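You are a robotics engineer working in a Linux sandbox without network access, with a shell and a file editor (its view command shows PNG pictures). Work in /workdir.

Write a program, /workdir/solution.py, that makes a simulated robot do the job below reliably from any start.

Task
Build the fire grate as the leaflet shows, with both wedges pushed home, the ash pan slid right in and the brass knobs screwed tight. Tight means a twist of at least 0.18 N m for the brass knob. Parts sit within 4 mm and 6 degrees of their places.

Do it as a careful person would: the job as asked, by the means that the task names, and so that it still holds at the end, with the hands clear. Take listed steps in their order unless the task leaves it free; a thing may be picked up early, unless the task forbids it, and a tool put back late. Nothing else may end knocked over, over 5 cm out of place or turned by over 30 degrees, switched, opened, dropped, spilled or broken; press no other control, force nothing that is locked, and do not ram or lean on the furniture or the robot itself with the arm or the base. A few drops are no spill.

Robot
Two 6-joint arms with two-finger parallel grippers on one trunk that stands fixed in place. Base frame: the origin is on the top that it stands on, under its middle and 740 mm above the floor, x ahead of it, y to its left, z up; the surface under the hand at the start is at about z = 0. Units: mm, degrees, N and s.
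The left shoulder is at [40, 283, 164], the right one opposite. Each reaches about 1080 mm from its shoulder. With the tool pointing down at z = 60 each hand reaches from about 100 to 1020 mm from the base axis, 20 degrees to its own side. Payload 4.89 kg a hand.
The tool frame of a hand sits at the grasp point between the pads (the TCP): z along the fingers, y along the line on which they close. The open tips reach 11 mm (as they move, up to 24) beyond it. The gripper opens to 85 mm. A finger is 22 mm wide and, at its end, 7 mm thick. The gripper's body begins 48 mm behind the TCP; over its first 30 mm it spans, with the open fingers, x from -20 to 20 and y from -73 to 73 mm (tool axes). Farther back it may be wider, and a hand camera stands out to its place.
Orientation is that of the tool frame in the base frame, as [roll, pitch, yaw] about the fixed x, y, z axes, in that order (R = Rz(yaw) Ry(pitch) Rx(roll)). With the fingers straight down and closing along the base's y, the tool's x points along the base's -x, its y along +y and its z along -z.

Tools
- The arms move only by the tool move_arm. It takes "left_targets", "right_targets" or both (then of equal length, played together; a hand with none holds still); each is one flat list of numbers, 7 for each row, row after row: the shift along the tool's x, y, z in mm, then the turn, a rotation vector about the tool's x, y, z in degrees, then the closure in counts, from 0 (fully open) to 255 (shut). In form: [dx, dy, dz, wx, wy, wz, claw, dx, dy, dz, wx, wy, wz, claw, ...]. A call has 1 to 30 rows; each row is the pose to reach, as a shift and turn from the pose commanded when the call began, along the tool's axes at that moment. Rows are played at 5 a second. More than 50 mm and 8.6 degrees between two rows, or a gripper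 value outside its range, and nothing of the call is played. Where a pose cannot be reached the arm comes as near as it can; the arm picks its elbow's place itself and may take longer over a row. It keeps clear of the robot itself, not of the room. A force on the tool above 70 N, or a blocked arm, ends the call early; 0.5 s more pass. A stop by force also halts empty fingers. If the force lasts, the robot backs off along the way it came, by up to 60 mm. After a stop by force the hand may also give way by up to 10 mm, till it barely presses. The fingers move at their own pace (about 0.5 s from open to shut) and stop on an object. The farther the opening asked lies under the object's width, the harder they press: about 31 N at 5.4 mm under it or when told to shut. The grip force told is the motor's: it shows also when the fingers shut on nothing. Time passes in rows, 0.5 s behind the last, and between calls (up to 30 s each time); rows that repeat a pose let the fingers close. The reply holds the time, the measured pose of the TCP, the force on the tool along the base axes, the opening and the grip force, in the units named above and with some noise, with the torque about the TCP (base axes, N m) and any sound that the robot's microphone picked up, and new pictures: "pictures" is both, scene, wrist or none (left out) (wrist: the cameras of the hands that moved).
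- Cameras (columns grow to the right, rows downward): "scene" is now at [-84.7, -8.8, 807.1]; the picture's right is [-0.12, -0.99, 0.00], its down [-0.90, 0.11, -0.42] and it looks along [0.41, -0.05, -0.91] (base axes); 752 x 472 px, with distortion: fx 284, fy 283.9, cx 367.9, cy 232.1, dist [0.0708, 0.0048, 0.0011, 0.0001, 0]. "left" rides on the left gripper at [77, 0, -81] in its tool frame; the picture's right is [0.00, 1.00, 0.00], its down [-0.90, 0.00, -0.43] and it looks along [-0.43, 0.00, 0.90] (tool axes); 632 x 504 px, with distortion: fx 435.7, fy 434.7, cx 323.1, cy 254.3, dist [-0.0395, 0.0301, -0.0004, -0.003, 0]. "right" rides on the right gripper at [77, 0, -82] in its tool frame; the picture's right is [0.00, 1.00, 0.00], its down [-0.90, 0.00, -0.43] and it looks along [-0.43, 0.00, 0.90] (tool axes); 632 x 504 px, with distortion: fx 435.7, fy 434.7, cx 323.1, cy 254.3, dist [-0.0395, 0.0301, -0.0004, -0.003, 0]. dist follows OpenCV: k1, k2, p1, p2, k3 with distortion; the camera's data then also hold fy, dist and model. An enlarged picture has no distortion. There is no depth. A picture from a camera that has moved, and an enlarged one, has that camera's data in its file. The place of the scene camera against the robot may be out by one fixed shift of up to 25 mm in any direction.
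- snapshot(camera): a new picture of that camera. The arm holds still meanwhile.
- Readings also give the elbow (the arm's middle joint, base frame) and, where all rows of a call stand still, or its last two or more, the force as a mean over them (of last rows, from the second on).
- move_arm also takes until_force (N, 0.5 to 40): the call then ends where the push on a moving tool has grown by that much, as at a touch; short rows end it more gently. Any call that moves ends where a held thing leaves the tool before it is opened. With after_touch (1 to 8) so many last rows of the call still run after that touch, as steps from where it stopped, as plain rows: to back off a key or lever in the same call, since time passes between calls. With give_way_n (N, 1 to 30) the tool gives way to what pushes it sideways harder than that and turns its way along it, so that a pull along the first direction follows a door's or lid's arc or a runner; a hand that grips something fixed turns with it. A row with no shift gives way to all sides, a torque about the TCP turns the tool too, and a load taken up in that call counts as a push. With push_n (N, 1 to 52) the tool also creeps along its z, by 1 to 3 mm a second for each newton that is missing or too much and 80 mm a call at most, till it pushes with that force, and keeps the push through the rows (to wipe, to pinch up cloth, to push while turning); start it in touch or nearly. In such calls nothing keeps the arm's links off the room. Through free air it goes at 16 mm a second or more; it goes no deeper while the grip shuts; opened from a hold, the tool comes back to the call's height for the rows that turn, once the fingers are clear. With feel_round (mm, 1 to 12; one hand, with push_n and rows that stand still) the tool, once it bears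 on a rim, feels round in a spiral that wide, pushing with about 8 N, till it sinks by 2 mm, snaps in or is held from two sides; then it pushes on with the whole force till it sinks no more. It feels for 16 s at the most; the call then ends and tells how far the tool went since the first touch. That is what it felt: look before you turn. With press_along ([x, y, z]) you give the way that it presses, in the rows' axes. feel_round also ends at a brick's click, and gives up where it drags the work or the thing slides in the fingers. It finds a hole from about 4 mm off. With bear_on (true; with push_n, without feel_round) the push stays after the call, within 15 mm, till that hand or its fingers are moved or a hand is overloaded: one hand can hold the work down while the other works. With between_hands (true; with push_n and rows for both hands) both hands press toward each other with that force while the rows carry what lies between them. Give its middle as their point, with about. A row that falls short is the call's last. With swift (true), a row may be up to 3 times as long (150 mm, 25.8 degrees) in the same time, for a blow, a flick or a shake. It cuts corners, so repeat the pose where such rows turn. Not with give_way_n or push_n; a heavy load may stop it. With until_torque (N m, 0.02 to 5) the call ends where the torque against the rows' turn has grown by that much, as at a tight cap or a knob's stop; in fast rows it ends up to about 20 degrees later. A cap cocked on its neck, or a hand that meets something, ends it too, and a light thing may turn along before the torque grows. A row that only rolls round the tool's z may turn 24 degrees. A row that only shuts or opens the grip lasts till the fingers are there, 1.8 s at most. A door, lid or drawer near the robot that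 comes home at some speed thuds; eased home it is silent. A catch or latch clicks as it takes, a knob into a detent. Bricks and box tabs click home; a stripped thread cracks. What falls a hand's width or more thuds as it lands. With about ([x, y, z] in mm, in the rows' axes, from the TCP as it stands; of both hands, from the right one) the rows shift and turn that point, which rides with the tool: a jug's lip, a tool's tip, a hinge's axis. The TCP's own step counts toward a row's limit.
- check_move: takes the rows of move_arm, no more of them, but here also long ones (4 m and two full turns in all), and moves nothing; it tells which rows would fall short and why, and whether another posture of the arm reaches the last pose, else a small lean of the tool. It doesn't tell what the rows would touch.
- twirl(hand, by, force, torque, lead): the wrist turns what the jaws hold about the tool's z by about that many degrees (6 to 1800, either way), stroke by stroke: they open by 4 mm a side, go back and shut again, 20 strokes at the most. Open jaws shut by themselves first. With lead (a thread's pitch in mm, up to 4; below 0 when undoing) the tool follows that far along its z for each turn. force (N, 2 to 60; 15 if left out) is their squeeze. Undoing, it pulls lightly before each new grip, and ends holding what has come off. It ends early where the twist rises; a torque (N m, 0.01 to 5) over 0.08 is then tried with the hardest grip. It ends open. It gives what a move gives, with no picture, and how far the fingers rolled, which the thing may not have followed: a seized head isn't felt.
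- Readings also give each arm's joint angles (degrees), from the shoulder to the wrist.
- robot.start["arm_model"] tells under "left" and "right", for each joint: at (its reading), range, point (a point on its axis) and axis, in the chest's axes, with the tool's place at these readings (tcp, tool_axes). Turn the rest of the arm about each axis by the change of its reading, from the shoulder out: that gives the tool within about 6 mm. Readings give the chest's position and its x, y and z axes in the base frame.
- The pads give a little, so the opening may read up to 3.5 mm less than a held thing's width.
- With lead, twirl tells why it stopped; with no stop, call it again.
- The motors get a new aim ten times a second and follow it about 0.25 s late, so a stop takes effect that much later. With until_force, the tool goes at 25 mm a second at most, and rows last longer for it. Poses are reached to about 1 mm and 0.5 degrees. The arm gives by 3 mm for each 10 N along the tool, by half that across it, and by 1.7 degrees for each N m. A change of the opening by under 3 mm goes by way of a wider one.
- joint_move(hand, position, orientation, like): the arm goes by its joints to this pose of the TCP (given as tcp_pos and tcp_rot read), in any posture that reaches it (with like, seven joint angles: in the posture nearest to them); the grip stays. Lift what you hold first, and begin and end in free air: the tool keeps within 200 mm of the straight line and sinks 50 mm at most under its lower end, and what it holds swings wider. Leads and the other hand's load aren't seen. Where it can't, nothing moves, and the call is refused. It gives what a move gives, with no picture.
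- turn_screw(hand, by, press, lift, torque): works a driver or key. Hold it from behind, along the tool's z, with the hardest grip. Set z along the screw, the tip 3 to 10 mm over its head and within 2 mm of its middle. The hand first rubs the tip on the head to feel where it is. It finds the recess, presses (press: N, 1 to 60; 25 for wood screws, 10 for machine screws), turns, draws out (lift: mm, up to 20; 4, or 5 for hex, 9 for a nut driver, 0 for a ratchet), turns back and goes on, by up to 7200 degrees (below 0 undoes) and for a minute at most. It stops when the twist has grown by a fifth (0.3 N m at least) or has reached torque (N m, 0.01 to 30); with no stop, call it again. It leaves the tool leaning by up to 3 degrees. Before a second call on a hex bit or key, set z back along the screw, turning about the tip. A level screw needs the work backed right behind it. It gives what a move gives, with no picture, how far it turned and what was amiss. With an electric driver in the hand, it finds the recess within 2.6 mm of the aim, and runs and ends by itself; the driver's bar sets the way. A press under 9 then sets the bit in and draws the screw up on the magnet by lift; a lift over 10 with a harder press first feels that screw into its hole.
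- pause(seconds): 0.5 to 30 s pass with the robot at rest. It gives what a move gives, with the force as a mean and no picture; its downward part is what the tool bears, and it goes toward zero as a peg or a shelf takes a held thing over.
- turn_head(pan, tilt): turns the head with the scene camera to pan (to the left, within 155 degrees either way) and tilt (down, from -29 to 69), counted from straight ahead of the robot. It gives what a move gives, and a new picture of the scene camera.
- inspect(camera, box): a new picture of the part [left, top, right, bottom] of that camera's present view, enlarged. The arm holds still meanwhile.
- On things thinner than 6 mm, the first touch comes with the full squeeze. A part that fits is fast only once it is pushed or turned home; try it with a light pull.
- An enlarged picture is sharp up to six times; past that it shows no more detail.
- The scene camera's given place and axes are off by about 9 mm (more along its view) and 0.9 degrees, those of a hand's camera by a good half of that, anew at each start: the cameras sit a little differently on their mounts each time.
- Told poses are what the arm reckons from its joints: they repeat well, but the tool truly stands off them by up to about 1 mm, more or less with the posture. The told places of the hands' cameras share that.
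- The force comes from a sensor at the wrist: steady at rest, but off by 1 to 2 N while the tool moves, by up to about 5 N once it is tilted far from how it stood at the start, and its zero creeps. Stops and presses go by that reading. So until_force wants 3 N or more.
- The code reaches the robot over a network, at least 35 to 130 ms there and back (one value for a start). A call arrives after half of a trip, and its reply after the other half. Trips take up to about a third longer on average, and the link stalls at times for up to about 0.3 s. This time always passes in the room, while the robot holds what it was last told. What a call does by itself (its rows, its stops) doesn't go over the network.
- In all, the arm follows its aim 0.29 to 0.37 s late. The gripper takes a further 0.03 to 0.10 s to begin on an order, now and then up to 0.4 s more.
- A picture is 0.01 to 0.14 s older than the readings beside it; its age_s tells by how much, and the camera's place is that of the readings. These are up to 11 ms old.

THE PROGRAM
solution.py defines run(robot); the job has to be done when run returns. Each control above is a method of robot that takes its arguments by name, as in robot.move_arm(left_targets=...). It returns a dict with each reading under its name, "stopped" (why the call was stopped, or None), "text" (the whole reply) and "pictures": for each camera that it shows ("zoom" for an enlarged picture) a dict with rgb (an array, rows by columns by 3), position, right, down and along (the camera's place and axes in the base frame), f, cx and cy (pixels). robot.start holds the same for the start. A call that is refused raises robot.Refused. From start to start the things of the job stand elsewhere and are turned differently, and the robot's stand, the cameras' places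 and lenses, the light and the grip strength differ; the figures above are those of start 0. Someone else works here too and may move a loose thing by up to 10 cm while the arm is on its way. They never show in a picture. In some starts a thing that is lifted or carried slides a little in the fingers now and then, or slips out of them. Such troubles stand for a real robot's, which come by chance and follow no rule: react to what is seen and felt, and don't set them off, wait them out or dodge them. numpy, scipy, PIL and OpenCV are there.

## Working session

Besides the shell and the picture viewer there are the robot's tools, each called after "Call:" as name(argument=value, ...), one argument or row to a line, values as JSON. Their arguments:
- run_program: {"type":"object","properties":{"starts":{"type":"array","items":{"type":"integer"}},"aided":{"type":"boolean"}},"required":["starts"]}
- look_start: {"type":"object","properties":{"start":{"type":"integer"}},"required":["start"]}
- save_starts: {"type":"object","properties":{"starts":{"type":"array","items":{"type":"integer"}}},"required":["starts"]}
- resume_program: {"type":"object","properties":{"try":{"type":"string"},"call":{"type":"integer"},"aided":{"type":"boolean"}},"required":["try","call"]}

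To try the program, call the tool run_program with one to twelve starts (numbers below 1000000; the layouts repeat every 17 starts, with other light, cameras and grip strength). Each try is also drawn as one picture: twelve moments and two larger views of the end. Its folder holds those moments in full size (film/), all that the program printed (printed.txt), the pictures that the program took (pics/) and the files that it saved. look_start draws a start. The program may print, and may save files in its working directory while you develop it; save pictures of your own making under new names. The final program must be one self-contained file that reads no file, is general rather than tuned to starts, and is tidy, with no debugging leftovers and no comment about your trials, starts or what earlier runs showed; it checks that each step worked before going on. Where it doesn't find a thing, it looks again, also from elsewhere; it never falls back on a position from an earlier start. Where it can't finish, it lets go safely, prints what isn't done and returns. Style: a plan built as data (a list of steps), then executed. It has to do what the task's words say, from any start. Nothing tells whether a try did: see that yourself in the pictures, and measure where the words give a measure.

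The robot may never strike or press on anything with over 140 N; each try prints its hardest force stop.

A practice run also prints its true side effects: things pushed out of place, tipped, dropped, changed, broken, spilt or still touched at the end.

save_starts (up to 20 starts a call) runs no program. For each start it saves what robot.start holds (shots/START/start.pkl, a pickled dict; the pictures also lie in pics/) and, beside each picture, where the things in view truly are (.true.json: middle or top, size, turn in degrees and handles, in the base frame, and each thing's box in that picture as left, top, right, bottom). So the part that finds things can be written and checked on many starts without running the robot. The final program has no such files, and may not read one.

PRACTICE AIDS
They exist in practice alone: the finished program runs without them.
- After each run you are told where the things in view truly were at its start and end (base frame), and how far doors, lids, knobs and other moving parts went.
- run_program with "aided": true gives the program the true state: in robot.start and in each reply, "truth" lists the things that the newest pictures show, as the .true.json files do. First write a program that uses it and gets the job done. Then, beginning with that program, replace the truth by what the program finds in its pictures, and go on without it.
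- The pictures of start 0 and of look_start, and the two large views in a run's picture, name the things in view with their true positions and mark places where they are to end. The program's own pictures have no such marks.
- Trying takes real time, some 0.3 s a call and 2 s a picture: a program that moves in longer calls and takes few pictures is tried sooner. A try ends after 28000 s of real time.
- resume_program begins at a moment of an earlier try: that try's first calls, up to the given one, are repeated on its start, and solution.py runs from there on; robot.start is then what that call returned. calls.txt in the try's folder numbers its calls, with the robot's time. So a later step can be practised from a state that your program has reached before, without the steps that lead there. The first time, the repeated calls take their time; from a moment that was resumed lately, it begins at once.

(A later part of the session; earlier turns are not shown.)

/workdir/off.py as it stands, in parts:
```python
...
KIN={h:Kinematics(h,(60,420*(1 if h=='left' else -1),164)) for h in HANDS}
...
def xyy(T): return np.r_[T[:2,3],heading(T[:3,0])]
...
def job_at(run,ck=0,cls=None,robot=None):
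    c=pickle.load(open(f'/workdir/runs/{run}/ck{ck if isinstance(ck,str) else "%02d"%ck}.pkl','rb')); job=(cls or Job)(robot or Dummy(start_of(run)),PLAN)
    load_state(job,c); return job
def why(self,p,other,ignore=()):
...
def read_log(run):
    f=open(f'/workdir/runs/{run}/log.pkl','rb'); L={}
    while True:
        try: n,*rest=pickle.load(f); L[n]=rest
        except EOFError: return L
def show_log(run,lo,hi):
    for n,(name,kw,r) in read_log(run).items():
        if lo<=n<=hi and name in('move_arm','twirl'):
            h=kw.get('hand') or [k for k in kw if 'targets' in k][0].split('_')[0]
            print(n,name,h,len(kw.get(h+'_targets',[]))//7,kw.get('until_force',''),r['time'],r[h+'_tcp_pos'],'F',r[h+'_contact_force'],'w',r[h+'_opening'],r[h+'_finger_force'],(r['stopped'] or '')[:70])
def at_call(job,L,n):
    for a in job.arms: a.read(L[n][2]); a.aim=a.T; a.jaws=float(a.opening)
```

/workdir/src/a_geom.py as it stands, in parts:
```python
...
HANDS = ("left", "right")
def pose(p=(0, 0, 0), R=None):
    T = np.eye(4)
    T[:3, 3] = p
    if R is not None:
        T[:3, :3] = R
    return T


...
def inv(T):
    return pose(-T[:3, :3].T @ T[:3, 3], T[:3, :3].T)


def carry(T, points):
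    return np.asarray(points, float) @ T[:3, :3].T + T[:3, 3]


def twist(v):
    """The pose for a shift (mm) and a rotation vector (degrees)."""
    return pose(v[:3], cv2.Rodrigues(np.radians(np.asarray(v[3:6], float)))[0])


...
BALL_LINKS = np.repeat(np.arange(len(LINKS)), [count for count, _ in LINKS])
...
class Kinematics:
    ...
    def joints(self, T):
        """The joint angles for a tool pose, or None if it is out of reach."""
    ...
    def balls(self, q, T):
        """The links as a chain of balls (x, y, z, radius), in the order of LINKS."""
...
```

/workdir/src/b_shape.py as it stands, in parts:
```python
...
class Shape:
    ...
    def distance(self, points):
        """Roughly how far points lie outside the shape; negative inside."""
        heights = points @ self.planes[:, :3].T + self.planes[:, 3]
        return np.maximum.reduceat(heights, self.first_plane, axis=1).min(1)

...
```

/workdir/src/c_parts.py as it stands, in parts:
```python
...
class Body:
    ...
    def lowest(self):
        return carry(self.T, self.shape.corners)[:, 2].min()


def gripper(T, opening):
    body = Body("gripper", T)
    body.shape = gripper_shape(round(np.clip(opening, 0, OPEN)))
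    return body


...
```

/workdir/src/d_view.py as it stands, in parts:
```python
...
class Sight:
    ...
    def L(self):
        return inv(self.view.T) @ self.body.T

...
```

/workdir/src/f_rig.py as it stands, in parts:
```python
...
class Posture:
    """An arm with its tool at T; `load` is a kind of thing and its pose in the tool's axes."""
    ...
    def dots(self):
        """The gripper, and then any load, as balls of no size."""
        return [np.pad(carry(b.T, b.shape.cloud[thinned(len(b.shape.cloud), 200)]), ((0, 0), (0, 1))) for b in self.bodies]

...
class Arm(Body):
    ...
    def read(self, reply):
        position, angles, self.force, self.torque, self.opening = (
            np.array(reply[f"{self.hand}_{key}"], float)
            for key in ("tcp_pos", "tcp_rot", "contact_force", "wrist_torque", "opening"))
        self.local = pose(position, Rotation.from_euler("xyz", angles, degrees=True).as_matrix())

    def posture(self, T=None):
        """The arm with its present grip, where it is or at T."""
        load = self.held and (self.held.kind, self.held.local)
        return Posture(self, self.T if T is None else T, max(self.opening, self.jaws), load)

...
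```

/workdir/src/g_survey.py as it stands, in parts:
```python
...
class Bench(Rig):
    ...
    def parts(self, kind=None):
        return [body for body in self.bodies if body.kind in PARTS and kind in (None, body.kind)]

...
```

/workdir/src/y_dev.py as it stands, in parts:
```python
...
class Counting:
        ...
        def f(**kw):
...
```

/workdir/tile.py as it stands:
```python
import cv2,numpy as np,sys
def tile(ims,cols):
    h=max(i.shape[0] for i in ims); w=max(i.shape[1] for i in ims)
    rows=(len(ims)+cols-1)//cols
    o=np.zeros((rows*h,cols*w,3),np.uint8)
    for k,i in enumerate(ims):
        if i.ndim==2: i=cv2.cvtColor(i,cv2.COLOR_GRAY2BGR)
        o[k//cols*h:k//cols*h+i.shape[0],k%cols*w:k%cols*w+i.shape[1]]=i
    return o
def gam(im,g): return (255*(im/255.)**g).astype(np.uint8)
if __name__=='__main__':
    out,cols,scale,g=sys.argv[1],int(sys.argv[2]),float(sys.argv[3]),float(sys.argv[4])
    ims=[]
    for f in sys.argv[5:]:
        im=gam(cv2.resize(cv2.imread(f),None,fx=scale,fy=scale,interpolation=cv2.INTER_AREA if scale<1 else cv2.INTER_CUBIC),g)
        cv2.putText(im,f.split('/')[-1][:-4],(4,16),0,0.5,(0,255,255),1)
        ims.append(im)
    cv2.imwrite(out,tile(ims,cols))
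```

```bash
cd /workdir; cat > t65.py <<'E'
exec(open('off.py').read())
import glob
rows=[]
for d in sorted(glob.glob('runs/0[12]*_start*')):
    run=d.split('/')[1]
    if not os.path.exists(d+'/log.pkl'): continue
    try: L=read_log(run)
    except Exception as e: continue
    for n,v in L.items():
        try: name,kw,r=v
        except: break
        if name!='move_arm': continue
        for h in HANDS:
            if h+'_targets' not in kw: continue
            T=pose(r[h+'_tcp_pos'],Rotation.from_euler('xyz',r[h+'_tcp_rot'],degrees=True).as_matrix())
            q=KIN[h].joints(T)
            if q is None: continue
            b=KIN[h].balls(q,T); i=(b[:,0]-b[:,3]).argmin()
            rows.append((round(b[i,0]-b[i,3]),run,n,h,b[i].round(),q.round(),'LEANT' if 'leant' in r['text'] else ''))
rows.sort(key=lambda r:r[0])
for h in HANDS:
    seen=set()
    for r in rows:
        if r[3]==h and (r[1],r[0]//6) not in seen:
            seen.add((r[1],r[0]//6)); print(*r)
            if len(seen)>25: break
E
python t65.py; ls runs/020_start35/film; ls runs/020_start35 | head -5; ls runs/020_start35/*.png
```

```text
-428 021_start52 1135 left [-365.  372.  316.   63.] [ 15. -69. 131.  67.  71. -74.] 
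-389 015_start0 472 left [-326.  321.  382.   63.] [   9.  -59.  128.   69.   90. -151.] 
-387 019_start7 386 left [-324.  315.  383.   63.] [  8. -59. 130.  68.  71. -97.] 
-386 019_start11 806 left [-323.  283.  288.   63.] [-17. -73. 137.  72.  61. -75.] 
-386 021_start52 806 left [-323.  300.  376.   63.] [  6. -60. 130.  66.  71. -99.] 
-384 019_start11 1289 left [-321.  283.  370.   63.] [   3.  -61.  129.   65.   71. -102.] 
-381 021_start52 970 left [-318.  298.  384.   63.] [   6.  -59.  129.   67.   71. -100.] 
-380 021_start56 699 left [-317.  364.  411.   63.] [ 16. -55. 128.  94.  68. -46.] 
-378 019_start27 62 left [-315.  431.  420.   63.] [ 27. -53. 128.  76.  90. 167.] 
-376 021_start52 1475 left [-313.  268.  374.   63.] [   1.  -60.  129.   64.   71. -105.] 
-376 021_start61 225 left [-313.  409.  422.   63.] [ 24. -53. 132.  80.  86. -96.] 
-375 019_start11 1112 left [-312.  387.  368.   63.] [  -2.  -61.  129.   62.   71. -108.] 
-371 019_start25 634 left [-308.  416.  430.   63.] [ 25. -51. 128.  77.  90. 165.] 
-370 015_start14 440 left [-307.  414.  431.   63.] [ 25. -51. 128.  77.  90. 165.] 
-368 020_start40 30 left [-305.  371.  377.   63.] [  -5.  -60.  128.   68.   90. -165.] 
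-368 021_start57 30 left [-305.  381.  379.   63.] [  -3.  -60.  128.   69.   90. -163.] 
-367 017_start6 34 left [-304.  384.  382.   63.] [  -3.  -59.  128.   69.   90. -163.] 
-365 021_start59 770 left [-302.  409.  438.   63.] [ 24. -50. 129. 104.  73. -33.] 
-364 020_start35 238 left [-301.  274.  336.   63.] [-19. -66. 146.  96.  65. -56.] 
-364 021_start64 187 left [-301.  292.  348.   63.] [-17. -64. 143.  86.  62. -75.] 
-363 019_start18 357 left [-300.  279.  341.   63.] [-18. -65. 145.  96.  65. -55.] 
-363 020_start40 490 left [-300.  381.  438.   63.] [ 20. -50. 135. 107.  70. -39.] 
-363 020_start47 187 left [-300.  282.  344.   63.] [-18. -65. 142.  84.  61. -77.] 
-363 021_start52 321 left [-300.  280.  342.   63.] [-18. -65. 146.  97.  65. -55.] 
-361 017_start13 192 left [-298.  277.  345.   63.] [-19. -65. 142.  83.  61. -78.] 
-361 017_start6 574 left [-298.  378.  441.   63.] [ 20. -49. 132. 105.  70. -40.] 
-416 020_start35 440 right [-353. -407.  353.   63.] [ 21. -64. 122.  62.  93.  36.] 
-416 021_start59 589 right [-353. -432.  353.   63.] [ 25. -64. 121.  59.  94.  69.] 
-412 021_start59 565 right [-349. -448.  360.   63.] [ 27. -63. 121.  60.  94.  72.] 
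-410 015_start4 530 right [-347. -366.  358.   63.] [ 15. -63. 122.  61.  94.  60.] 
-410 019_start16 629 right [-347. -423.  366.   63.] [ 24. -62. 134.  76.  88. -21.] 
-410 019_start21 1214 right [-347. -376.  362.   63.] [ 17. -62. 121.  61.  94.  62.] 
-407 019_start21 1239 right [-344. -372.  366.   63.] [ 16. -62. 121.  62.  94.  62.] 
-400 019_start11 1587 right [-337. -332.  367.   63.] [ 11. -61. 122.  62.  94.  71.] 
-396 021_start52 1336 right [-333. -294.  354.   63.] [  5. -63. 122.  61.  94.  50.] 
-394 019_start7 518 right [-331. -323.  375.   63.] [ 10. -60. 128.  69.  90. 164.] 
-393 019_start11 743 right [-330. -274.  344.   63.] [  2. -65. 121.  58.  94.  62.] 
-393 021_start57 553 right [-330. -393.  395.   63.] [ 20. -57. 134.  81.  88. -25.] 
-390 019_start21 930 right [-327. -343.  389.   63.] [ 13. -58. 121.  65.  94.  73.] 
-390 021_start52 822 right [-327. -381.  399.   63.] [ 19. -56. 118.  61. 101. -86.] 
-389 020_start40 471 right [-326. -324.  383.   63.] [ 10. -59. 134.  78.  86. -50.] 
-386 019_start18 84 right [-323. -274.  360.   63.] [  2. -63. 146. 104.  69. -43.] 
-386 019_start25 1545 right [-323. -532.  381.   63.] [ 40. -59. 132. 102.  93.   4.] 
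-386 020_start48 521 right [-323. -493.  398.   63.] [ 35. -57. 132. 105.  91.   1.] 
-385 015_start4 149 right [-322. -508.  393.   63.] [ 37. -57. 148. 120.  89.  -2.] 
-385 020_start35 81 right [-322. -276.  363.   63.] [  2. -62. 146. 106.  69. -43.] 
-384 019_start21 197 right [-321. -460.  407.   63.] [ 31. -55. 147. 121.  86.  -7.] 
-384 021_start52 81 right [-321. -288.  373.   63.] [  4. -61. 146. 107.  70. -41.] 
-382 021_start66 636 right [-319. -521.  393.   63.] [ 39. -57. 132. 104.  93.   5.] 
-381 019_start11 932 right [-318. -305.  388.   63.] [  7. -58. 121.  63.  95.  82.] 
-379 015_start4 107 right [-316. -561.  375.   63.] [ 44. -60. 147. 117.  92.   4.] 
-379 019_start18 289 right [-316. -373.  357.   63.] [ -4. -63. 134.  75.  91.  11.] 
00_0s.png
01_45s.png
02_102s.png
03_175s.png
04_256s.png
05_404s.png
06_560s.png
07_862s.png
08_1021s.png
09_1193s.png
10_1482s.png
11_1692s.png
calls.txt
ck00.pkl
ck01.pkl
ck02.pkl
ck03.pkl
runs/020_start35/film.png
```

```bash
cd /workdir; cat > t64.py <<'E'
exec(open('off.py').read())
for run,ck,n in (('020_start35',6,189),('020_start37',6,189),('021_start52',6,219)):
    job=job_at(run,ck); L=read_log(run); at_call(job,L,n); a=job.arms[0]
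    bar=min(job.parts('bar'),key=lambda b:np.linalg.norm(b.middle-a.T[:3,3])); hold=inv(a.T)@bar.T
    rows=np.reshape(L[n+1][1]['left_targets'],(-1,7))
    for r in rows:
        p=Posture(a,a.T@twist(r[:6]),12,('bar',hold)); d=p.dots[1]; B=p.balls
        D=cdist(d[:,:3],B[:,:3])-B[:,3]; i,j=np.unravel_index(D.argmin(),D.shape)
        print(run,p.gripper.T[:3,3],round(D.min(),1),d[i,:3],BALL_LINKS[j],B[j])
E
python t64.py; ls runs/020_start35/o01[89]*
```

```text
020_start35 [140.  283.8  31.1] 54.6 [ 61.  297.6  18.7] 0 [ 60.1 420.1  14.   68. ]
020_start35 [140.  283.8  36.9] 54.8 [ 56.3 297.8  43.5] 0 [ 60.1 420.1  54.   68. ]
020_start35 [140.  283.8  42.7] 54.4 [ 54.8 297.9  48.9] 0 [ 60.1 420.1  54.   68. ]
020_start35 [140.  283.8  48.5] 52.1 [ 63.6 297.4  57.3] 1 [ 35.4 316.3 167.3  63. ]
020_start35 [139.9 283.8  54.3] 46.6 [ 63.6 297.4  63.1] 1 [ 35.4 316.3 167.3  63. ]
020_start35 [139.9 283.8  60.1] 41.1 [ 63.6 297.4  68.9] 1 [ 35.4 316.3 167.3  63. ]
020_start35 [139.9 283.8  61.1] 40.2 [ 63.6 297.4  69.9] 1 [ 35.4 316.3 167.3  63. ]
020_start35 [142.7 282.7  66.1] 36.5 [ 59.  296.7  72.7] 1 [ 35.2 316.4 167.3  63. ]
020_start35 [145.5 281.5  71. ] 32.9 [ 60.3 295.6  77.2] 1 [ 35.  316.4 167.3  63. ]
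020_start35 [148.3 280.4  76. ] 29.4 [ 63.  294.4  82.2] 1 [ 34.8 316.5 167.3  63. ]
020_start35 [151.  279.2  81. ] 26.1 [ 65.8 293.3  87.2] 1 [ 34.6 316.5 167.3  63. ]
020_start35 [153.8 278.1  85.9] 23.1 [ 68.6 292.1  92.1] 1 [ 34.4 316.6 167.3  63. ]
020_start35 [154.3 277.9  86.8] 22.7 [ 69.1 291.9  93. ] 1 [ 34.4 316.6 167.3  63. ]
020_start37 [124.  260.5  30.9] 66.1 [ 47.6 267.8  39.9] 1 [ 12.  267.4 164.   63. ]
020_start37 [124.  260.5  36.7] 60.5 [ 47.6 267.8  45.7] 1 [ 12.  267.4 164.   63. ]
020_start37 [124.  260.5  42.5] 55.0 [ 46.1 269.3  51.1] 1 [ 12.1 267.4 164.   63. ]
020_start37 [124.  260.5  48.3] 49.4 [ 46.1 269.3  56.9] 1 [ 12.1 267.4 164.   63. ]
020_start37 [124.  260.5  54.1] 43.8 [ 40.2 269.1  61. ] 1 [ 12.1 267.4 164.   63. ]
020_start37 [124.  260.5  59.9] 38.2 [ 40.2 269.1  66.8] 1 [ 12.1 267.4 164.   63. ]
020_start37 [124.  260.5  60.9] 37.3 [ 40.2 269.1  67.7] 1 [ 12.1 267.4 164.   63. ]
020_start37 [126.9 259.6  65.9] 33.4 [ 41.6 268.2  72.3] 1 [ 12.  267.4 164.   63. ]
020_start37 [129.8 258.7  70.8] 29.6 [ 44.4 267.2  77.2] 1 [ 12.  267.4 164.   63. ]
020_start37 [132.6 257.7  75.8] 26.1 [ 47.3 266.3  82.2] 1 [ 12.  267.4 164.   63. ]
020_start37 [135.5 256.8  80.7] 22.9 [ 50.2 265.4  87.1] 1 [ 12.  267.4 164.   63. ]
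020_start37 [138.4 255.9  85.7] 19.9 [ 53.1 264.4  92.1] 1 [ 12.  267.4 164.   63. ]
020_start37 [138.9 255.7  86.5] 19.4 [ 53.6 264.3  92.9] 1 [ 12.  267.4 164.   63. ]
021_start52 [139.7 284.6  31.4] 54.2 [ 60.9 298.   18.7] 0 [ 60.  420.1  14.   68. ]
021_start52 [139.7 284.6  37.2] 54.4 [ 56.1 298.2  43.5] 0 [ 60.  420.1  54.   68. ]
021_start52 [139.7 284.6  43. ] 54.1 [ 54.6 298.3  48.9] 0 [ 60.  420.1  54.   68. ]
021_start52 [139.7 284.6  48.8] 52.2 [ 63.5 297.8  57.3] 1 [ 34.7 316.5 167.3  63. ]
021_start52 [139.6 284.6  54.6] 46.7 [ 63.5 297.8  63.1] 1 [ 34.7 316.5 167.3  63. ]
021_start52 [139.6 284.5  60.4] 41.2 [ 62.  297.8  68.5] 1 [ 34.7 316.5 167.3  63. ]
021_start52 [139.6 284.5  61.4] 40.3 [ 62.  297.8  69.5] 1 [ 34.7 316.5 167.3  63. ]
021_start52 [142.4 283.3  66.4] 36.7 [ 58.9 296.9  72.7] 1 [ 34.5 316.5 167.3  63. ]
021_start52 [145.2 282.1  71.3] 33.0 [ 60.2 295.8  77.2] 1 [ 34.3 316.6 167.3  63. ]
021_start52 [148.  280.9  76.3] 29.6 [ 62.9 294.6  82.2] 1 [ 34.1 316.6 167.3  63. ]
021_start52 [150.7 279.7  81.2] 26.4 [ 65.7 293.4  87.1] 1 [ 33.9 316.7 167.3  63. ]
021_start52 [153.5 278.5  86.2] 23.5 [ 68.5 292.2  92.1] 1 [ 33.7 316.7 167.3  63. ]
021_start52 [154.  278.3  87. ] 23.0 [ 68.9 292.   92.9] 1 [ 33.6 316.7 167.3  63. ]
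runs/020_start35/o0180_seat.jpg
runs/020_start35/o0186_look.jpg
runs/020_start35/o0195_grip.jpg
```

View /workdir/runs/020_start35/o0186_look.jpg

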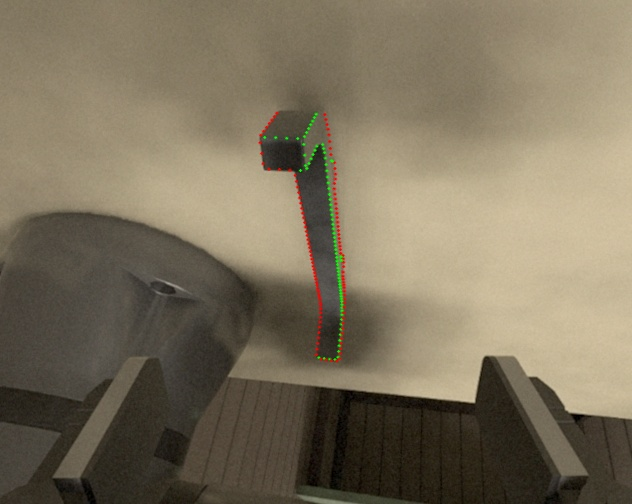

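```bash
cd /workdir; grep -n -B42 -A22 "\[653\]" runs/021_start59/printed.txt | cut -c1-200; cat > t64.py <<'E'
exec(open('off.py').read())
run='021_start59'
show_log(run,640,660)
L=read_log(run)
print([f for f in os.listdir('runs/'+run) if f.startswith('ck17')])
job=job_at(run,17)
for n in range(640,660):
    if L[n][0]!='move_arm': continue
    at_call(job,L,n); a=job.arms[1]; p=a.posture()
    c=carry(p.gripper.T,p.gripper.shape.corners); k=c[:,2].argsort()[:1]
    big=p.gripper.shape.corners[:,2]<-47
    print(n,p.q,'lowest',p.gripper.lowest.round(1),p.gripper.shape.corners[k],'body lowest',c[big,2].min().round(1),p.gripper.shape.corners[big][c[big,2].argmin()],'balls lowest',(p.balls[5:,2]-p.balls[5:,3]).min().round(1),why(job,p,a.other.posture().whole,job.parts('plain rail')))
E
python t64.py
```

```text
212-     down 528 [-0.2 -0.3  0.  -0.3  0.2  0.5] F [-0.1  0.  -0.2] M [1. 0. 1.] w 33.9
213-     lifted 530 F [ 0.5 -0.4 -2.2] M [5. 7. 0.] w 12.2
214-     frame [ 0.1  0.1 -0.2  0.   0.   0. ] [0.84, 0.93, 0.9] [-0.  -0.2  0.2] [ 0.2  0.1 -0.6]
215-     grip 535 [0.96, 0.91] [-0.2  0.2 -0.3  0.1 -0.1  0.3]
216-      [538] stopped in row 10 (right hand): touch
217-     in 538 [-0.2  0.1 -0.4 -0.1  0.4  0.1] F [-0.1  0.1  0.5] M [-4.  3.  1.] w 12.2
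218-     frame [-0.2  0.   0.1 -0.   0.   0. ] [0.91, 0.92, 0.84] [-0.2 -0.3  0.4] [ 0.2  0.1 -0.5]
219-     seat 544 [0.87, 0.94] [-0.3 -0.3  0.   0.   0.  89.6]
220-CK 17 plain rail call 545 t 1097.4 cpu 74
221-   move plain rail [ 158. -397.    0.] right at [88.8  0.  26.7] z [-0.7  0.  -0.7] open 33.4 cost 10.5
222-     look 547 0.95 [ 0.9 -0.5  0.   0.   0.   0.3]
223-     down 549 [-0.1  0.2  0.2 -0.1  0.   0.2] F [-0.7  1.8 -0.4] M [-27. -10.  10.] w 33.6
224-      [551] stopped in row 13 (right hand): touch
225-Trouble: the plain rail did not come up (stopped in row 13 (right hand): the force on the tool changed by as much as was asked; the commanded pose now lies on the row's line, as far along as the t
226-   @ 551 staged/perform/set_in/lower/fetch/shift_aside/pick_up/take 
227-CK 17_551 plain rail call 551 t 1113.5 cpu 75
228-      [554] stopped in row 12 (right hand): touch
229-   leaflet [0.77, 0.77] 2
230-   move plain rail [ 157. -397.   -0.] right at [88.8  0.  26.7] z [-0.7  0.  -0.7] open 33.4 cost 10.9
231-     look 574 0.91 [-0.4  0.1  0.   0.   0.  -0. ]
232-     down 576 [ 0.2 -0.4  0.6  0.1 -0.3  0.3] F [-0.2  2.   0. ] M [-24.  -6.   6.] w 33.6
233-      [578] stopped in row 13 (right hand): touch
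234-Trouble: the plain rail did not come up (stopped in row 13 (right hand): the force on the tool changed by as much as was asked; the commanded pose now lies on the row's line, as far along as the t
235-   @ 578 staged/perform/set_in/lower/fetch/shift_aside/pick_up/take 
236-CK 17_578 plain rail call 578 t 1173.8 cpu 80
237-      [581] stopped in row 12 (right hand): touch
238-   leaflet [0.77, 0.76] 2
239-   move twisted rail [176. -84.   0.] right at [ 0.   0.  26.1] z [ 0.  0. -1.] open 33 cost 1.7
240-     look 604 0.88 [0.3 0.1 0.  0.  0.  0.2]
241-     down 606 [ 0.1  0.5  0.4 -0.2 -0.   0.2] F [-0.2  0.1 -0.4] M [-1. -3.  1.] w 33.3
242-     lifted 608 F [-0.1  0.1 -3.3] M [-2. -2.  0.] w 11.5
243-      [610] stopped in row 12 (right hand): touch
244-Trouble: no hand can bring the plain rail to its place
245-   @ 628 staged/perform/set_in/lower/fetch 
246-CK 17_628 plain rail call 628 t 1302.3 cpu 94
247-   leaflet [0.78, 0.77] 2
248-   move plain rail [ 157. -397.    0.] right at [88.8  0.  26.7] z [-0.7  0.  -0.7] open 33.4 cost 10.4
249-     look 644 0.96 [ 1.4 -2.3 -0.  -0.  -0.   1.8]
250-     down 646 [ 0.4  0.3  0.5 -0.2  0.2 -0.1] F [ 0.   1.8 -0.7] M [-29.  -4.   2.] w 33.6
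251-     lifted 648 F [-0.3  0.8 -3.5] M [-6. -7.  5.] w 12.2
252-     grip 650 [0.4, 0.83] [  2.8   0.2   1.2   0.1 -14.7  -0. ]
253-      [652] stopped in row 12 (right hand): touch
254:      [653] the right wrist leant on something, up to 6 N
255-      [654] the right wrist leant on something, up to 6 N
256-   move plain rail [ 275. -175.    0.] right at [ 0.   0.  26.1] z [ 0.  0. -1.] open 33.4 cost 1.9
257-     look 670 0.95 [0.2 0.  0.  0.  0.  0.2]
258-     down 672 [-0.  -0.   0.1  0.   0.2 -0.1] F [0.6 0.  0.1] M [-1.  9.  1.] w 33.6
259-     lifted 674 F [ 0.2  0.1 -3.2] M [-1.  2.  0.] w 12.2
260-     frame [ 0.  -0.1 -0.1  0.  -0.1 -0.1] [0.82, 0.91, 0.85] [-0.1 -0.2  0.5] [-0.   0.2 -0.5]
261-     grip 680 [0.83, 0.74] [ 0.7  0.1 -0.6  0.2  0.2  0.3]
262-     lean [ 0.2 -0.2] 0.02
263-      [683] stopped in row 17 (right hand): touch
264-     in 683 [-0.5 -0.6 -0.7  0.   0.1  0.2] F [-0.4 -0.3 -2.3] M [-10.  -3.   1.] w 12.2
265-     frame [-0.   0.1 -0.1  0.   0.  -0. ] [0.91, 0.87, 0.89] [-0.2 -0.2  0.7] [-0.  -0.1 -0.7]
266-     seat 689 [0.86, 0.94] [ -0.2   0.1   0.   -0.   -0.  180. ]
267-CK 18 twisted rail call 691 t 1442.0 cpu 101
268-   move twisted rail [ 345. -105.    0.] left at [ 0.   0.  26.1] z [ 0.  0. -1.] open 33 cost 1.6
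269-     look 694 0.95 [-0.1  0.2  0.   0.   0.   0.3]
270-     down 696 [-0.4 -0.1 -0.3 -0.  -0.1 -0.3] F [-0.2  0.1  0.4] M [-1. -3.  2.] w 33.3
271-     lifted 698 F [-0.1 -0.2 -1.8] M [ 2. -2. -1.] w 11.5
272-     frame [ 0.  -0.1 -0.  -0.  -0.  -0. ] [0.76, 0.93, 0.86] [-0.1 -0.2  0.5] [ 0.2  0.  -0.1]
273-     grip 704 [0.94, 0.89] [ 0.6 -0.1 -0.3  0.3  0.1 -0.1]
274-     lean [ 0.3 -0.2] 0.05
275-      [707] stopped in row 5 (left hand): touch
276-     in 707 [ 0.1  0.2 -0.5 -0.3 -0.  -0.3] F [ 0.   0.2 -2.3] M [-5.  1.  0.] w 11.5
641 move_arm left 22  1337.6 [515.3, 270.3, 331.0] F [0.0, -0.1, 0.6] w 85.1 0.1 
643 move_arm right 16  1344.0 [161.3, -253.6, 78.6] F [0.2, 1.4, -1.0] w 85.1 0.1 
645 move_arm right 5  1345.8 [157.5, -276.7, 55.9] F [0.0, 2.2, -1.0] w 33.6 0.0 
646 move_arm right 9 6 1348.3 [158.1, -307.3, 26.6] F [0.0, 1.8, -0.7] w 33.6 0.0 
647 move_arm right 2  1349.6 [158.0, -307.2, 26.7] F [0.1, 0.6, -0.6] w 12.2 33.0 
648 move_arm right 13 16 1353.2 [158.0, -285.4, 77.6] F [-0.3, 0.8, -3.5] w 12.2 33.2 
651 move_arm right 20  1359.3 [368.4, -175.4, 76.7] F [0.6, 1.7, 0.8] w 12.2 33.0 
652 move_arm right 12 6 1362.3 [369.0, -174.9, 27.7] F [0.6, 1.2, -0.5] w 12.2 32.3 stopped in row 12 (right hand): the force on the tool changed by as mu
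653 move_arm right 2  1363.6 [369.3, -175.0, 28.1] F [0.1, 1.5, 1.3] w 19.5 0.1 
654 move_arm right 3  1364.9 [377.5, -175.0, 33.3] F [0.3, 1.1, 1.2] w 19.5 0.1 
655 move_arm right 15  1368.8 [350.1, -158.8, 308.0] F [0.9, 1.4, 1.0] w 19.5 0.0 
656 move_arm right 15  1372.5 [336.7, -111.9, 250.5] F [0.2, -0.2, -0.6] w 19.5 0.1 
658 move_arm right 19  1377.1 [189.7, -153.6, 249.9] F [0.3, 0.6, -0.5] w 19.5 0.1 
660 move_arm right 19  1381.8 [298.9, -259.3, 250.6] F [0.1, 0.1, -0.3] w 19.5 0.1 
['ck17_578.pkl', 'ck17_628.pkl', 'ck17.pkl', 'ck17_551.pkl']
641 [ 1.9 -4.4 96.4 91.9 89.9 -0.1] lowest 321.2 [[-11.  -49.   10.6]] body lowest 379.8 [-21. -40. -48.] balls lowest 101.0 mast0:30
643 [ 50.7  -3.8 138.8  96.6 116.2 -28.3] lowest 62.8 [[-11.   49.   10.6]] body lowest 97.0 [-21.  40. -48.] balls lowest 101.0 wrist:24
645 [ 49.1  -3.7 144.1 102.9 118.  -31.6] lowest 31.7 [[-11.  -23.5  23.4]] body lowest 74.6 [-21. -40. -48.] balls lowest 101.0 wrist:21
646 [ 44.8  -2.2 150.7 113.  120.6 -35.5] lowest 2.4 [[-11.  -23.5  23.4]] body lowest 45.3 [-21. -40. -48.] balls lowest 87.7 own:16
647 [ 44.9  -2.2 150.7 113.  120.6 -35.4] lowest 1.6 [[-11.   12.5  24.6]] body lowest 45.3 [-21.  40. -48.] balls lowest 87.8 wrist:17
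648 [ 47.8  -8.9 143.7  98.1 118.7 -32.7] lowest 52.4 [[-11.   12.5  24.6]] body lowest 96.4 [-21.  40. -48.] balls lowest 101.0 wrist:20
651 [ 11.7  28.7 101.3  70.9  79.8   6.2] lowest 54.7 [[-11.   12.5  24.6]] body lowest 70.9 [-56.  22. -84.] balls lowest 101.0 link-leaflet1:23
652 [ 11.8  33.2 103.   77.4  79.8   6.2] lowest 5.6 [[-11.   12.5  24.6]] body lowest 22.4 [-56.  22. -84.] balls lowest 60.3 link-leaflet1:-0
653 [ 11.7  33.5 102.7  76.9  79.7   5.7] lowest 6.2 [[-11.  -16.5  24.4]] body lowest 21.8 [-56. -22. -84.] balls lowest 59.5 link-leaflet1:-2
654 [ 11.5  33.7 101.2  75.6  79.9   5.6] lowest 11.4 [[-11.  -16.5  24.4]] body lowest 27.0 [-56. -22. -84.] balls lowest 64.7 link-leaflet1:-7
655 [17.7  5.9 88.6 54.3 83.7 60.2] lowest 276.6 [[-11.   16.5  24.4]] body lowest 313.6 [-21.  67. -64.] balls lowest 101.0 mast0:30
656 [ 30.   -9.5 111.9  97.9  91.3 165. ] lowest 225.2 [[ 11.  -16.5  24.4]] body lowest 296.6 [ 21. -40. -48.] balls lowest 101.0 mast0:30
658 [ 40.4 -32.7 127.8  97.6  93.6  55.3] lowest 224.7 [[11.  16.5 24.4]] body lowest 296.1 [ 21. -40. -48.] balls lowest 101.0 mast0:30
```

```bash
cd /workdir; cat > t64.py <<'E'
exec(open('off.py').read())
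run='021_start59'
L=read_log(run)
for n in (550,551,552,553): print(n,L[n][0],{k:v for k,v in L[n][1].items() if 'targets' not in k}); print('\n'.join(l for l in L[n][2]['text'].split('\n') if not l.startswith(('left','chest','head'))))
print(np.reshape(L[551][1]['right_targets'],(-1,7)))
job=job_at(run,'17_628'); print(xyy(job.leaflet.T))
for n in (652,653,654):
    at_call(job,L,n); a=job.arms[1]; p=a.posture(); l=carry(inv(job.leaflet.T),p.balls[:,:3]); d=job.leaflet.shape.distance(l)-p.balls[:,3]
    for i in d.argsort()[:3]: print(n,BALL_LINKS[i],p.balls[i],l[i],d[i].round(1))
E
python t64.py; ls runs/021_start59/film
```

```text
550 move_arm {}
time: 1109.6
right_tcp_pos: [159.3, -307.7, 26.5]
right_tcp_rot: [-179.9, -45.0, -91.3]
right_contact_force: [-0.8, 1.1, 0.7]
right_mean force: [-0.57, 1.64, 0.0]
right_wrist_torque: [-0.09, -0.13, 0.11]
right_opening: 12.2
right_finger_force: 33.0
right_joint angles: [43.7, -2.5, 0.0, 150.7, 113.1, 120.1, -35.3]
right_elbow: [42.1, -428.0, 589.0]
right joints allow a turn about the tool's z of: [210.0, -140.0]
551 move_arm {'until_force': 16}
time: 1113.5
right_tcp_pos: [159.0, -289.5, 74.5]
right_tcp_rot: [-179.6, -45.6, -91.3]
right_contact_force: [-0.6, 1.1, -5.1]
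right_wrist_torque: [-0.26, -0.15, 0.09]
right_opening: 12.2
right_finger_force: 33.0
right_joint angles: [46.8, -8.6, 0.0, 144.2, 98.7, 118.8, -32.3]
right_elbow: [10.9, -461.1, 583.9]
right joints allow a turn about the tool's z of: [200.0, -140.0]
stopped in row 13 (right hand): the force on the tool changed by as much as was asked; the commanded pose now lies on the row's line, as far along as the tool got
552 move_arm {}
time: 1114.6
right_tcp_pos: [159.0, -289.6, 74.6]
right_tcp_rot: [-179.6, -45.5, -91.3]
right_contact_force: [-0.2, 2.6, -5.5]
right_mean force: [-0.26, 2.34, -5.69]
right_wrist_torque: [-0.22, -0.09, 0.03]
right_opening: 12.2
right_finger_force: 32.7
right_joint angles: [46.8, -8.7, 0.0, 144.2, 98.7, 118.8, -32.3]
right_elbow: [11.0, -461.8, 584.0]
right joints allow a turn about the tool's z of: [200.0, -140.0]
553 move_arm {}
time: 1117.1
right_tcp_pos: [161.1, -307.2, 82.0]
right_tcp_rot: [180.0, -44.6, -90.4]
right_contact_force: [2.4, 2.8, -2.8]
right_wrist_torque: [-0.18, -0.25, 0.48]
right_opening: 12.5
right_finger_force: 33.2
right_joint angles: [43.6, -13.9, 0.0, 146.5, 98.3, 120.3, -36.4]
right_elbow: [-18.8, -484.8, 577.0]
right joints allow a turn about the tool's z of: [210.0, -130.0]
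[[  0.    0.    0.    0.    0.    0.  255. ]
 [  4.1  -0.   -4.1   0.    0.    0.  255. ]
 [  8.2  -0.   -8.2   0.    0.    0.  255. ]
 [ 12.3  -0.  -12.3   0.    0.    0.  255. ]
 [ 16.4  -0.  -16.4   0.    0.    0.  255. ]
 [ 20.5  -0.  -20.5   0.    0.    0.  255. ]
 [ 21.2  -0.  -21.2   0.    0.    0.  255. ]
 [ 21.2  -0.  -27.    0.    0.    0.  255. ]
 [ 21.2  -0.  -32.8   0.    0.    0.  255. ]
 [ 21.2  -0.  -38.6   0.    0.    0.  255. ]
 [ 21.2  -0.  -44.4   0.    0.    0.  255. ]
 [ 21.2  -0.  -50.2   0.    0.    0.  255. ]
 [ 21.2  -0.  -51.2   0.    0.    0.  255. ]]
[559.5 -21.9   1. ]
652 6 [ 587.4 -175.2  157.4   46. ] [  25.1 -153.8  157.4] 7.9
652 7 [ 587.4 -175.2  157.4   44. ] [  25.1 -153.8  157.4] 9.9
652 7 [ 557.6 -175.1  139.7   44. ] [  -4.7 -153.2  139.7] 27.1
653 6 [ 588.8 -176.2  155.9   46. ] [  26.5 -154.8  155.9] 5.9
653 7 [ 588.8 -176.2  155.9   44. ] [  26.5 -154.8  155.9] 7.9
653 7 [ 558.9 -176.   138.4   44. ] [  -3.4 -154.1  138.4] 25.4
654 6 [ 597.  -175.7  161.1   46. ] [  34.7 -154.5  161.1] 1.4
654 7 [ 597.  -175.7  161.1   44. ] [  34.7 -154.5  161.1] 3.4
654 7 [ 567.1 -175.6  143.6   44. ] [   4.8 -153.9  143.6] 20.8
00_0s.png
01_61s.png
02_98s.png
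03_180s.png
04_295s.png
05_468s.png
06_649s.png
07_895s.png
08_1104s.png
09_1364s.png
10_1593s.png
11_2022s.png
```

```bash
cd /workdir; cat > t65.py <<'E'
exec(open('off.py').read())
import glob
rows=[]
for d in sorted(glob.glob('runs/019_start*')+glob.glob('runs/02*_start*')):
    run=d.split('/')[1]
    try: L=read_log(run); job=job_at(run,0)
    except Exception as e: continue
    B=[b for b in job.bodies if b.kind in('leaflet','mast')]
    for n,v in L.items():
        name,kw,r=v
        if name!='move_arm': continue
        at_call(job,L,n)
        for a in job.arms:
            if a.hand+'_targets' not in kw: continue
            p=a.posture()
            if p.q is None: continue
            m=p.balls[6:]; lk=BALL_LINKS[6:]
            G={'wall':job.wall-m[:,1]-m[:,3],'table':m[:,2]-m[:,3]}
            for b in B:
                l=carry(inv(b.T),m[:,:3]); G[b.kind]=np.maximum(b.shape.distance(l),np.linalg.norm((np.abs(l-b.shape.middle)-b.shape.half).clip(0),axis=1))-m[:,3]
            for k,g in G.items():
                if g.min()<26: rows.append((k,round(g.min(),1),run,n,a.hand,lk[g.argmin()],'LEANT' if 'leant' in r['text'] else ''))
rows.sort(); seen=set()
for r in rows:
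    if (r[0],r[2],r[3]//15) not in seen: seen.add((r[0],r[2],r[3]//15)); print(*r)
E
python t65.py; cat simall.sh; grep -l leant runs/*/printed.txt; grep -h -B3 -A2 leant runs/015_start0/printed.txt runs/017_start0/printed.txt | cut -c1-160
```

```text
leaflet 1.4 021_start59 654 right 6 LEANT
leaflet 6.6 019_start18 232 right 6 
leaflet 8.2 021_start57 546 right 6 
leaflet 18.5 020_start36 175 left 6 
leaflet 21.0 019_start19 179 left 6 
leaflet 21.0 019_start19 180 left 6 
leaflet 23.6 019_start25 203 left 6 
mast 18.4 021_start57 586 right 7 
mast 18.9 020_start40 507 right 7 
mast 20.1 019_start11 745 right 3 
mast 22.9 019_start21 878 right 3 
mast 23.0 019_start11 1100 right 3 
mast 23.1 019_start11 1426 right 3 
mast 23.7 019_start21 441 right 3 
mast 24.1 019_start11 1264 right 3 
mast 24.1 019_start21 582 right 3 
mast 24.3 019_start21 733 right 3 
mast 24.5 019_start21 1029 right 3 
mast 24.5 019_start27 60 left 3 
mast 24.5 019_start7 59 left 7 
mast 24.9 020_start41 54 left 7 
mast 25.8 019_start21 1069 right 3 
wall 9.0 020_start41 98 left 4 
wall 9.3 019_start7 102 left 4 
wall 11.5 019_start25 121 left 4 
wall 13.1 019_start7 107 left 4 
wall 13.2 020_start37 166 left 4 
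wall 13.6 021_start59 119 left 4 
wall 13.6 021_start59 120 left 4 
wall 14.9 019_start16 262 left 4 
wall 14.9 020_start36 284 left 4 
wall 15.0 021_start51 186 left 3 
wall 15.2 021_start64 351 left 4 
wall 15.4 019_start16 289 left 4 
wall 15.5 020_start43 188 left 6 
wall 15.6 020_start50 281 left 4 
wall 15.6 021_start64 324 left 4 
wall 15.7 021_start66 257 left 4 
wall 15.8 020_start36 259 left 4 
wall 15.8 020_start37 163 left 4 
wall 15.9 019_start19 333 left 4 
wall 15.9 021_start64 455 left 4 
wall 15.9 021_start64 470 left 4 
wall 16.0 021_start61 373 left 4 
wall 16.1 020_start43 239 left 4 
wall 16.1 020_start48 229 left 4 
wall 16.2 020_start48 254 left 4 
wall 16.2 021_start55 437 left 4 
wall 16.3 019_start25 354 left 4 
wall 16.4 019_start15 356 left 4 
wall 16.4 019_start19 372 left 4 
wall 16.4 019_start21 370 left 4 
wall 16.4 021_start64 494 left 4 
wall 16.5 020_start34 192 left 3 
wall 16.5 020_start47 452 left 4 
wall 16.5 021_start66 290 left 4 
wall 16.6 019_start16 555 left 4 
wall 16.6 021_start56 310 left 4 
wall 16.7 019_start29 409 left 4 
wall 16.9 019_start7 55 left 3 
wall 16.9 019_start9 269 left 4 
wall 17.1 020_start50 257 left 4 
wall 17.1 021_start61 585 left 4 
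wall 17.2 019_start29 391 left 4 
wall 17.2 021_start61 348 left 4 
wall 17.3 020_start47 491 left 4 
wall 17.4 019_start15 1019 left 4 
wall 17.4 019_start21 375 left 4 
wall 17.4 019_start27 351 left 4 
wall 17.5 021_start56 281 left 4 
wall 17.5 021_start63 267 left 4 
wall 17.6 019_start15 329 left 4 
wall 17.6 019_start25 300 left 4 
wall 17.7 019_start25 329 left 4 
wall 17.7 020_start47 467 left 4 
wall 17.7 021_start63 295 left 4 
wall 17.8 019_start15 382 left 4 
wall 17.8 020_start48 408 left 4 
wall 17.9 020_start38 355 left 4 
wall 18.1 019_start15 293 left 4 
wall 18.2 020_start45 634 left 3 
wall 18.3 019_start22 259 left 4 
wall 18.4 019_start9 294 left 4 
wall 18.5 019_start22 286 left 4 
wall 18.5 021_start55 96 left 3 
wall 18.6 019_start22 497 left 4 
wall 18.7 019_start25 264 left 4 
wall 18.9 019_start27 374 left 4 
wall 19.1 019_start25 142 left 3 
wall 19.2 020_start41 51 left 3 
wall 19.2 021_start59 139 left 3 
wall 19.4 019_start21 98 left 3 
wall 20.3 020_start45 622 left 3 
wall 20.8 019_start11 286 left 3 
wall 20.9 019_start9 192 left 6 
wall 21.2 020_start38 94 left 3 
wall 22.2 019_start11 765 left 3 
wall 22.2 020_start36 77 left 4 
wall 23.0 021_start55 192 left 3 
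wall 23.1 019_start19 78 left 4 
wall 23.3 019_start21 194 left 3 
wall 23.4 019_start15 273 left 3 
wall 24.0 020_start38 260 left 3 
wall 24.0 020_start38 476 left 3 
wall 24.2 021_start66 196 left 3 
wall 24.3 019_start21 607 left 3 
wall 24.5 019_start21 556 left 3 
wall 24.7 019_start21 415 left 3 
wall 24.7 020_start38 191 left 3 
wall 24.7 021_start52 1458 left 3 
wall 25.1 020_start50 445 left 3 
wall 25.4 019_start21 852 left 3 
wall 25.5 019_start21 1053 left 3 
wall 25.5 020_start36 74 left 4 
wall 25.5 021_start61 162 left 3 
wall 25.7 019_start21 1003 left 3 
wall 25.8 020_start35 30 left 3 
wall 25.8 021_start55 307 left 3 
wall 25.9 021_start51 159 left 3 
#!/bin/bash
cd /workdir; (OMP_NUM_THREADS=1 python3 sim.py $(head -8 layouts.txt) > v/l1.txt 2>&1 &  OMP_NUM_THREADS=1 python3 sim.py $(tail -9 layouts.txt) > v/l2.txt 2>&1; wait); cat v/l1.txt v/l2.txt
runs/003_start12/printed.txt
runs/015_start0/printed.txt
runs/017_start0/printed.txt
runs/020_start35/printed.txt
runs/020_start37/printed.txt
runs/021_start52/printed.txt
runs/021_start59/printed.txt
   move bar [296. 249.  66.] right at [-23.    0.   28.6] z [ 0.  0. -1.] open 33.8 cost 2.3
     grip 222 [0.92, 0.87] [ 0.3  0.2  1.1  0.1 -0.2  0.3]
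     down 224 [-0.2  0.2  0.4 -0.   0.2 -0.1] F [ 3.4 -0.6 -1.9] M [19. 31. 35.] w 33.2
      [227] the left forearm leant on something, up to 33 N stopped in row 6 (left hand): the arm was blocked (forearm on something outside); the commanded pose
Trouble: the left arm ended 31 mm short (stopped in row 6 (left hand): the arm was blocked (forearm on something outside); the commanded pose is now the measure
   @ 227 perform/set_in/lower/fetch/pick_up/hand_over/release/follow 
CK 06_227 bar 4 call 227 t 448.6 cpu 39
      [229] the left forearm leant on something, up to 70 N hardest press of base, trunk or arm so far: 67 N stopped in row 7 (left hand): the arm was blocked (
      [230] hardest press of base, trunk or arm so far: 67 N
      [231] hardest press of base, trunk or arm so far: 67 N
--
     look 148 0.97 [0.1 0.6 0.  0.  0.  0.1]
     down 150 [ 0.2 -0.  -0.1  0.  -0.1 -0.1] F [-0.5 -0.4  0.1] M [ 5. -8.  0.] w 25.2
     lifted 152 F [-0.6 -0.8 -2. ] M [ 11. -10.  -2.] w 12.1
      [153] the left upper arm leant on something, up to 12 N
     frame [ 0.  -0.8 -0.3 -0.  -0.  -0. ] [0.96, 0.96, 0.89] [-1.  -0.4  0.2] [-1.2  0.9 -0.2]
     grip 157 [0.4, 0.57, 0.81] [ -0.3   0.6  -1.1   0.1 -28.7   0.3]
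```

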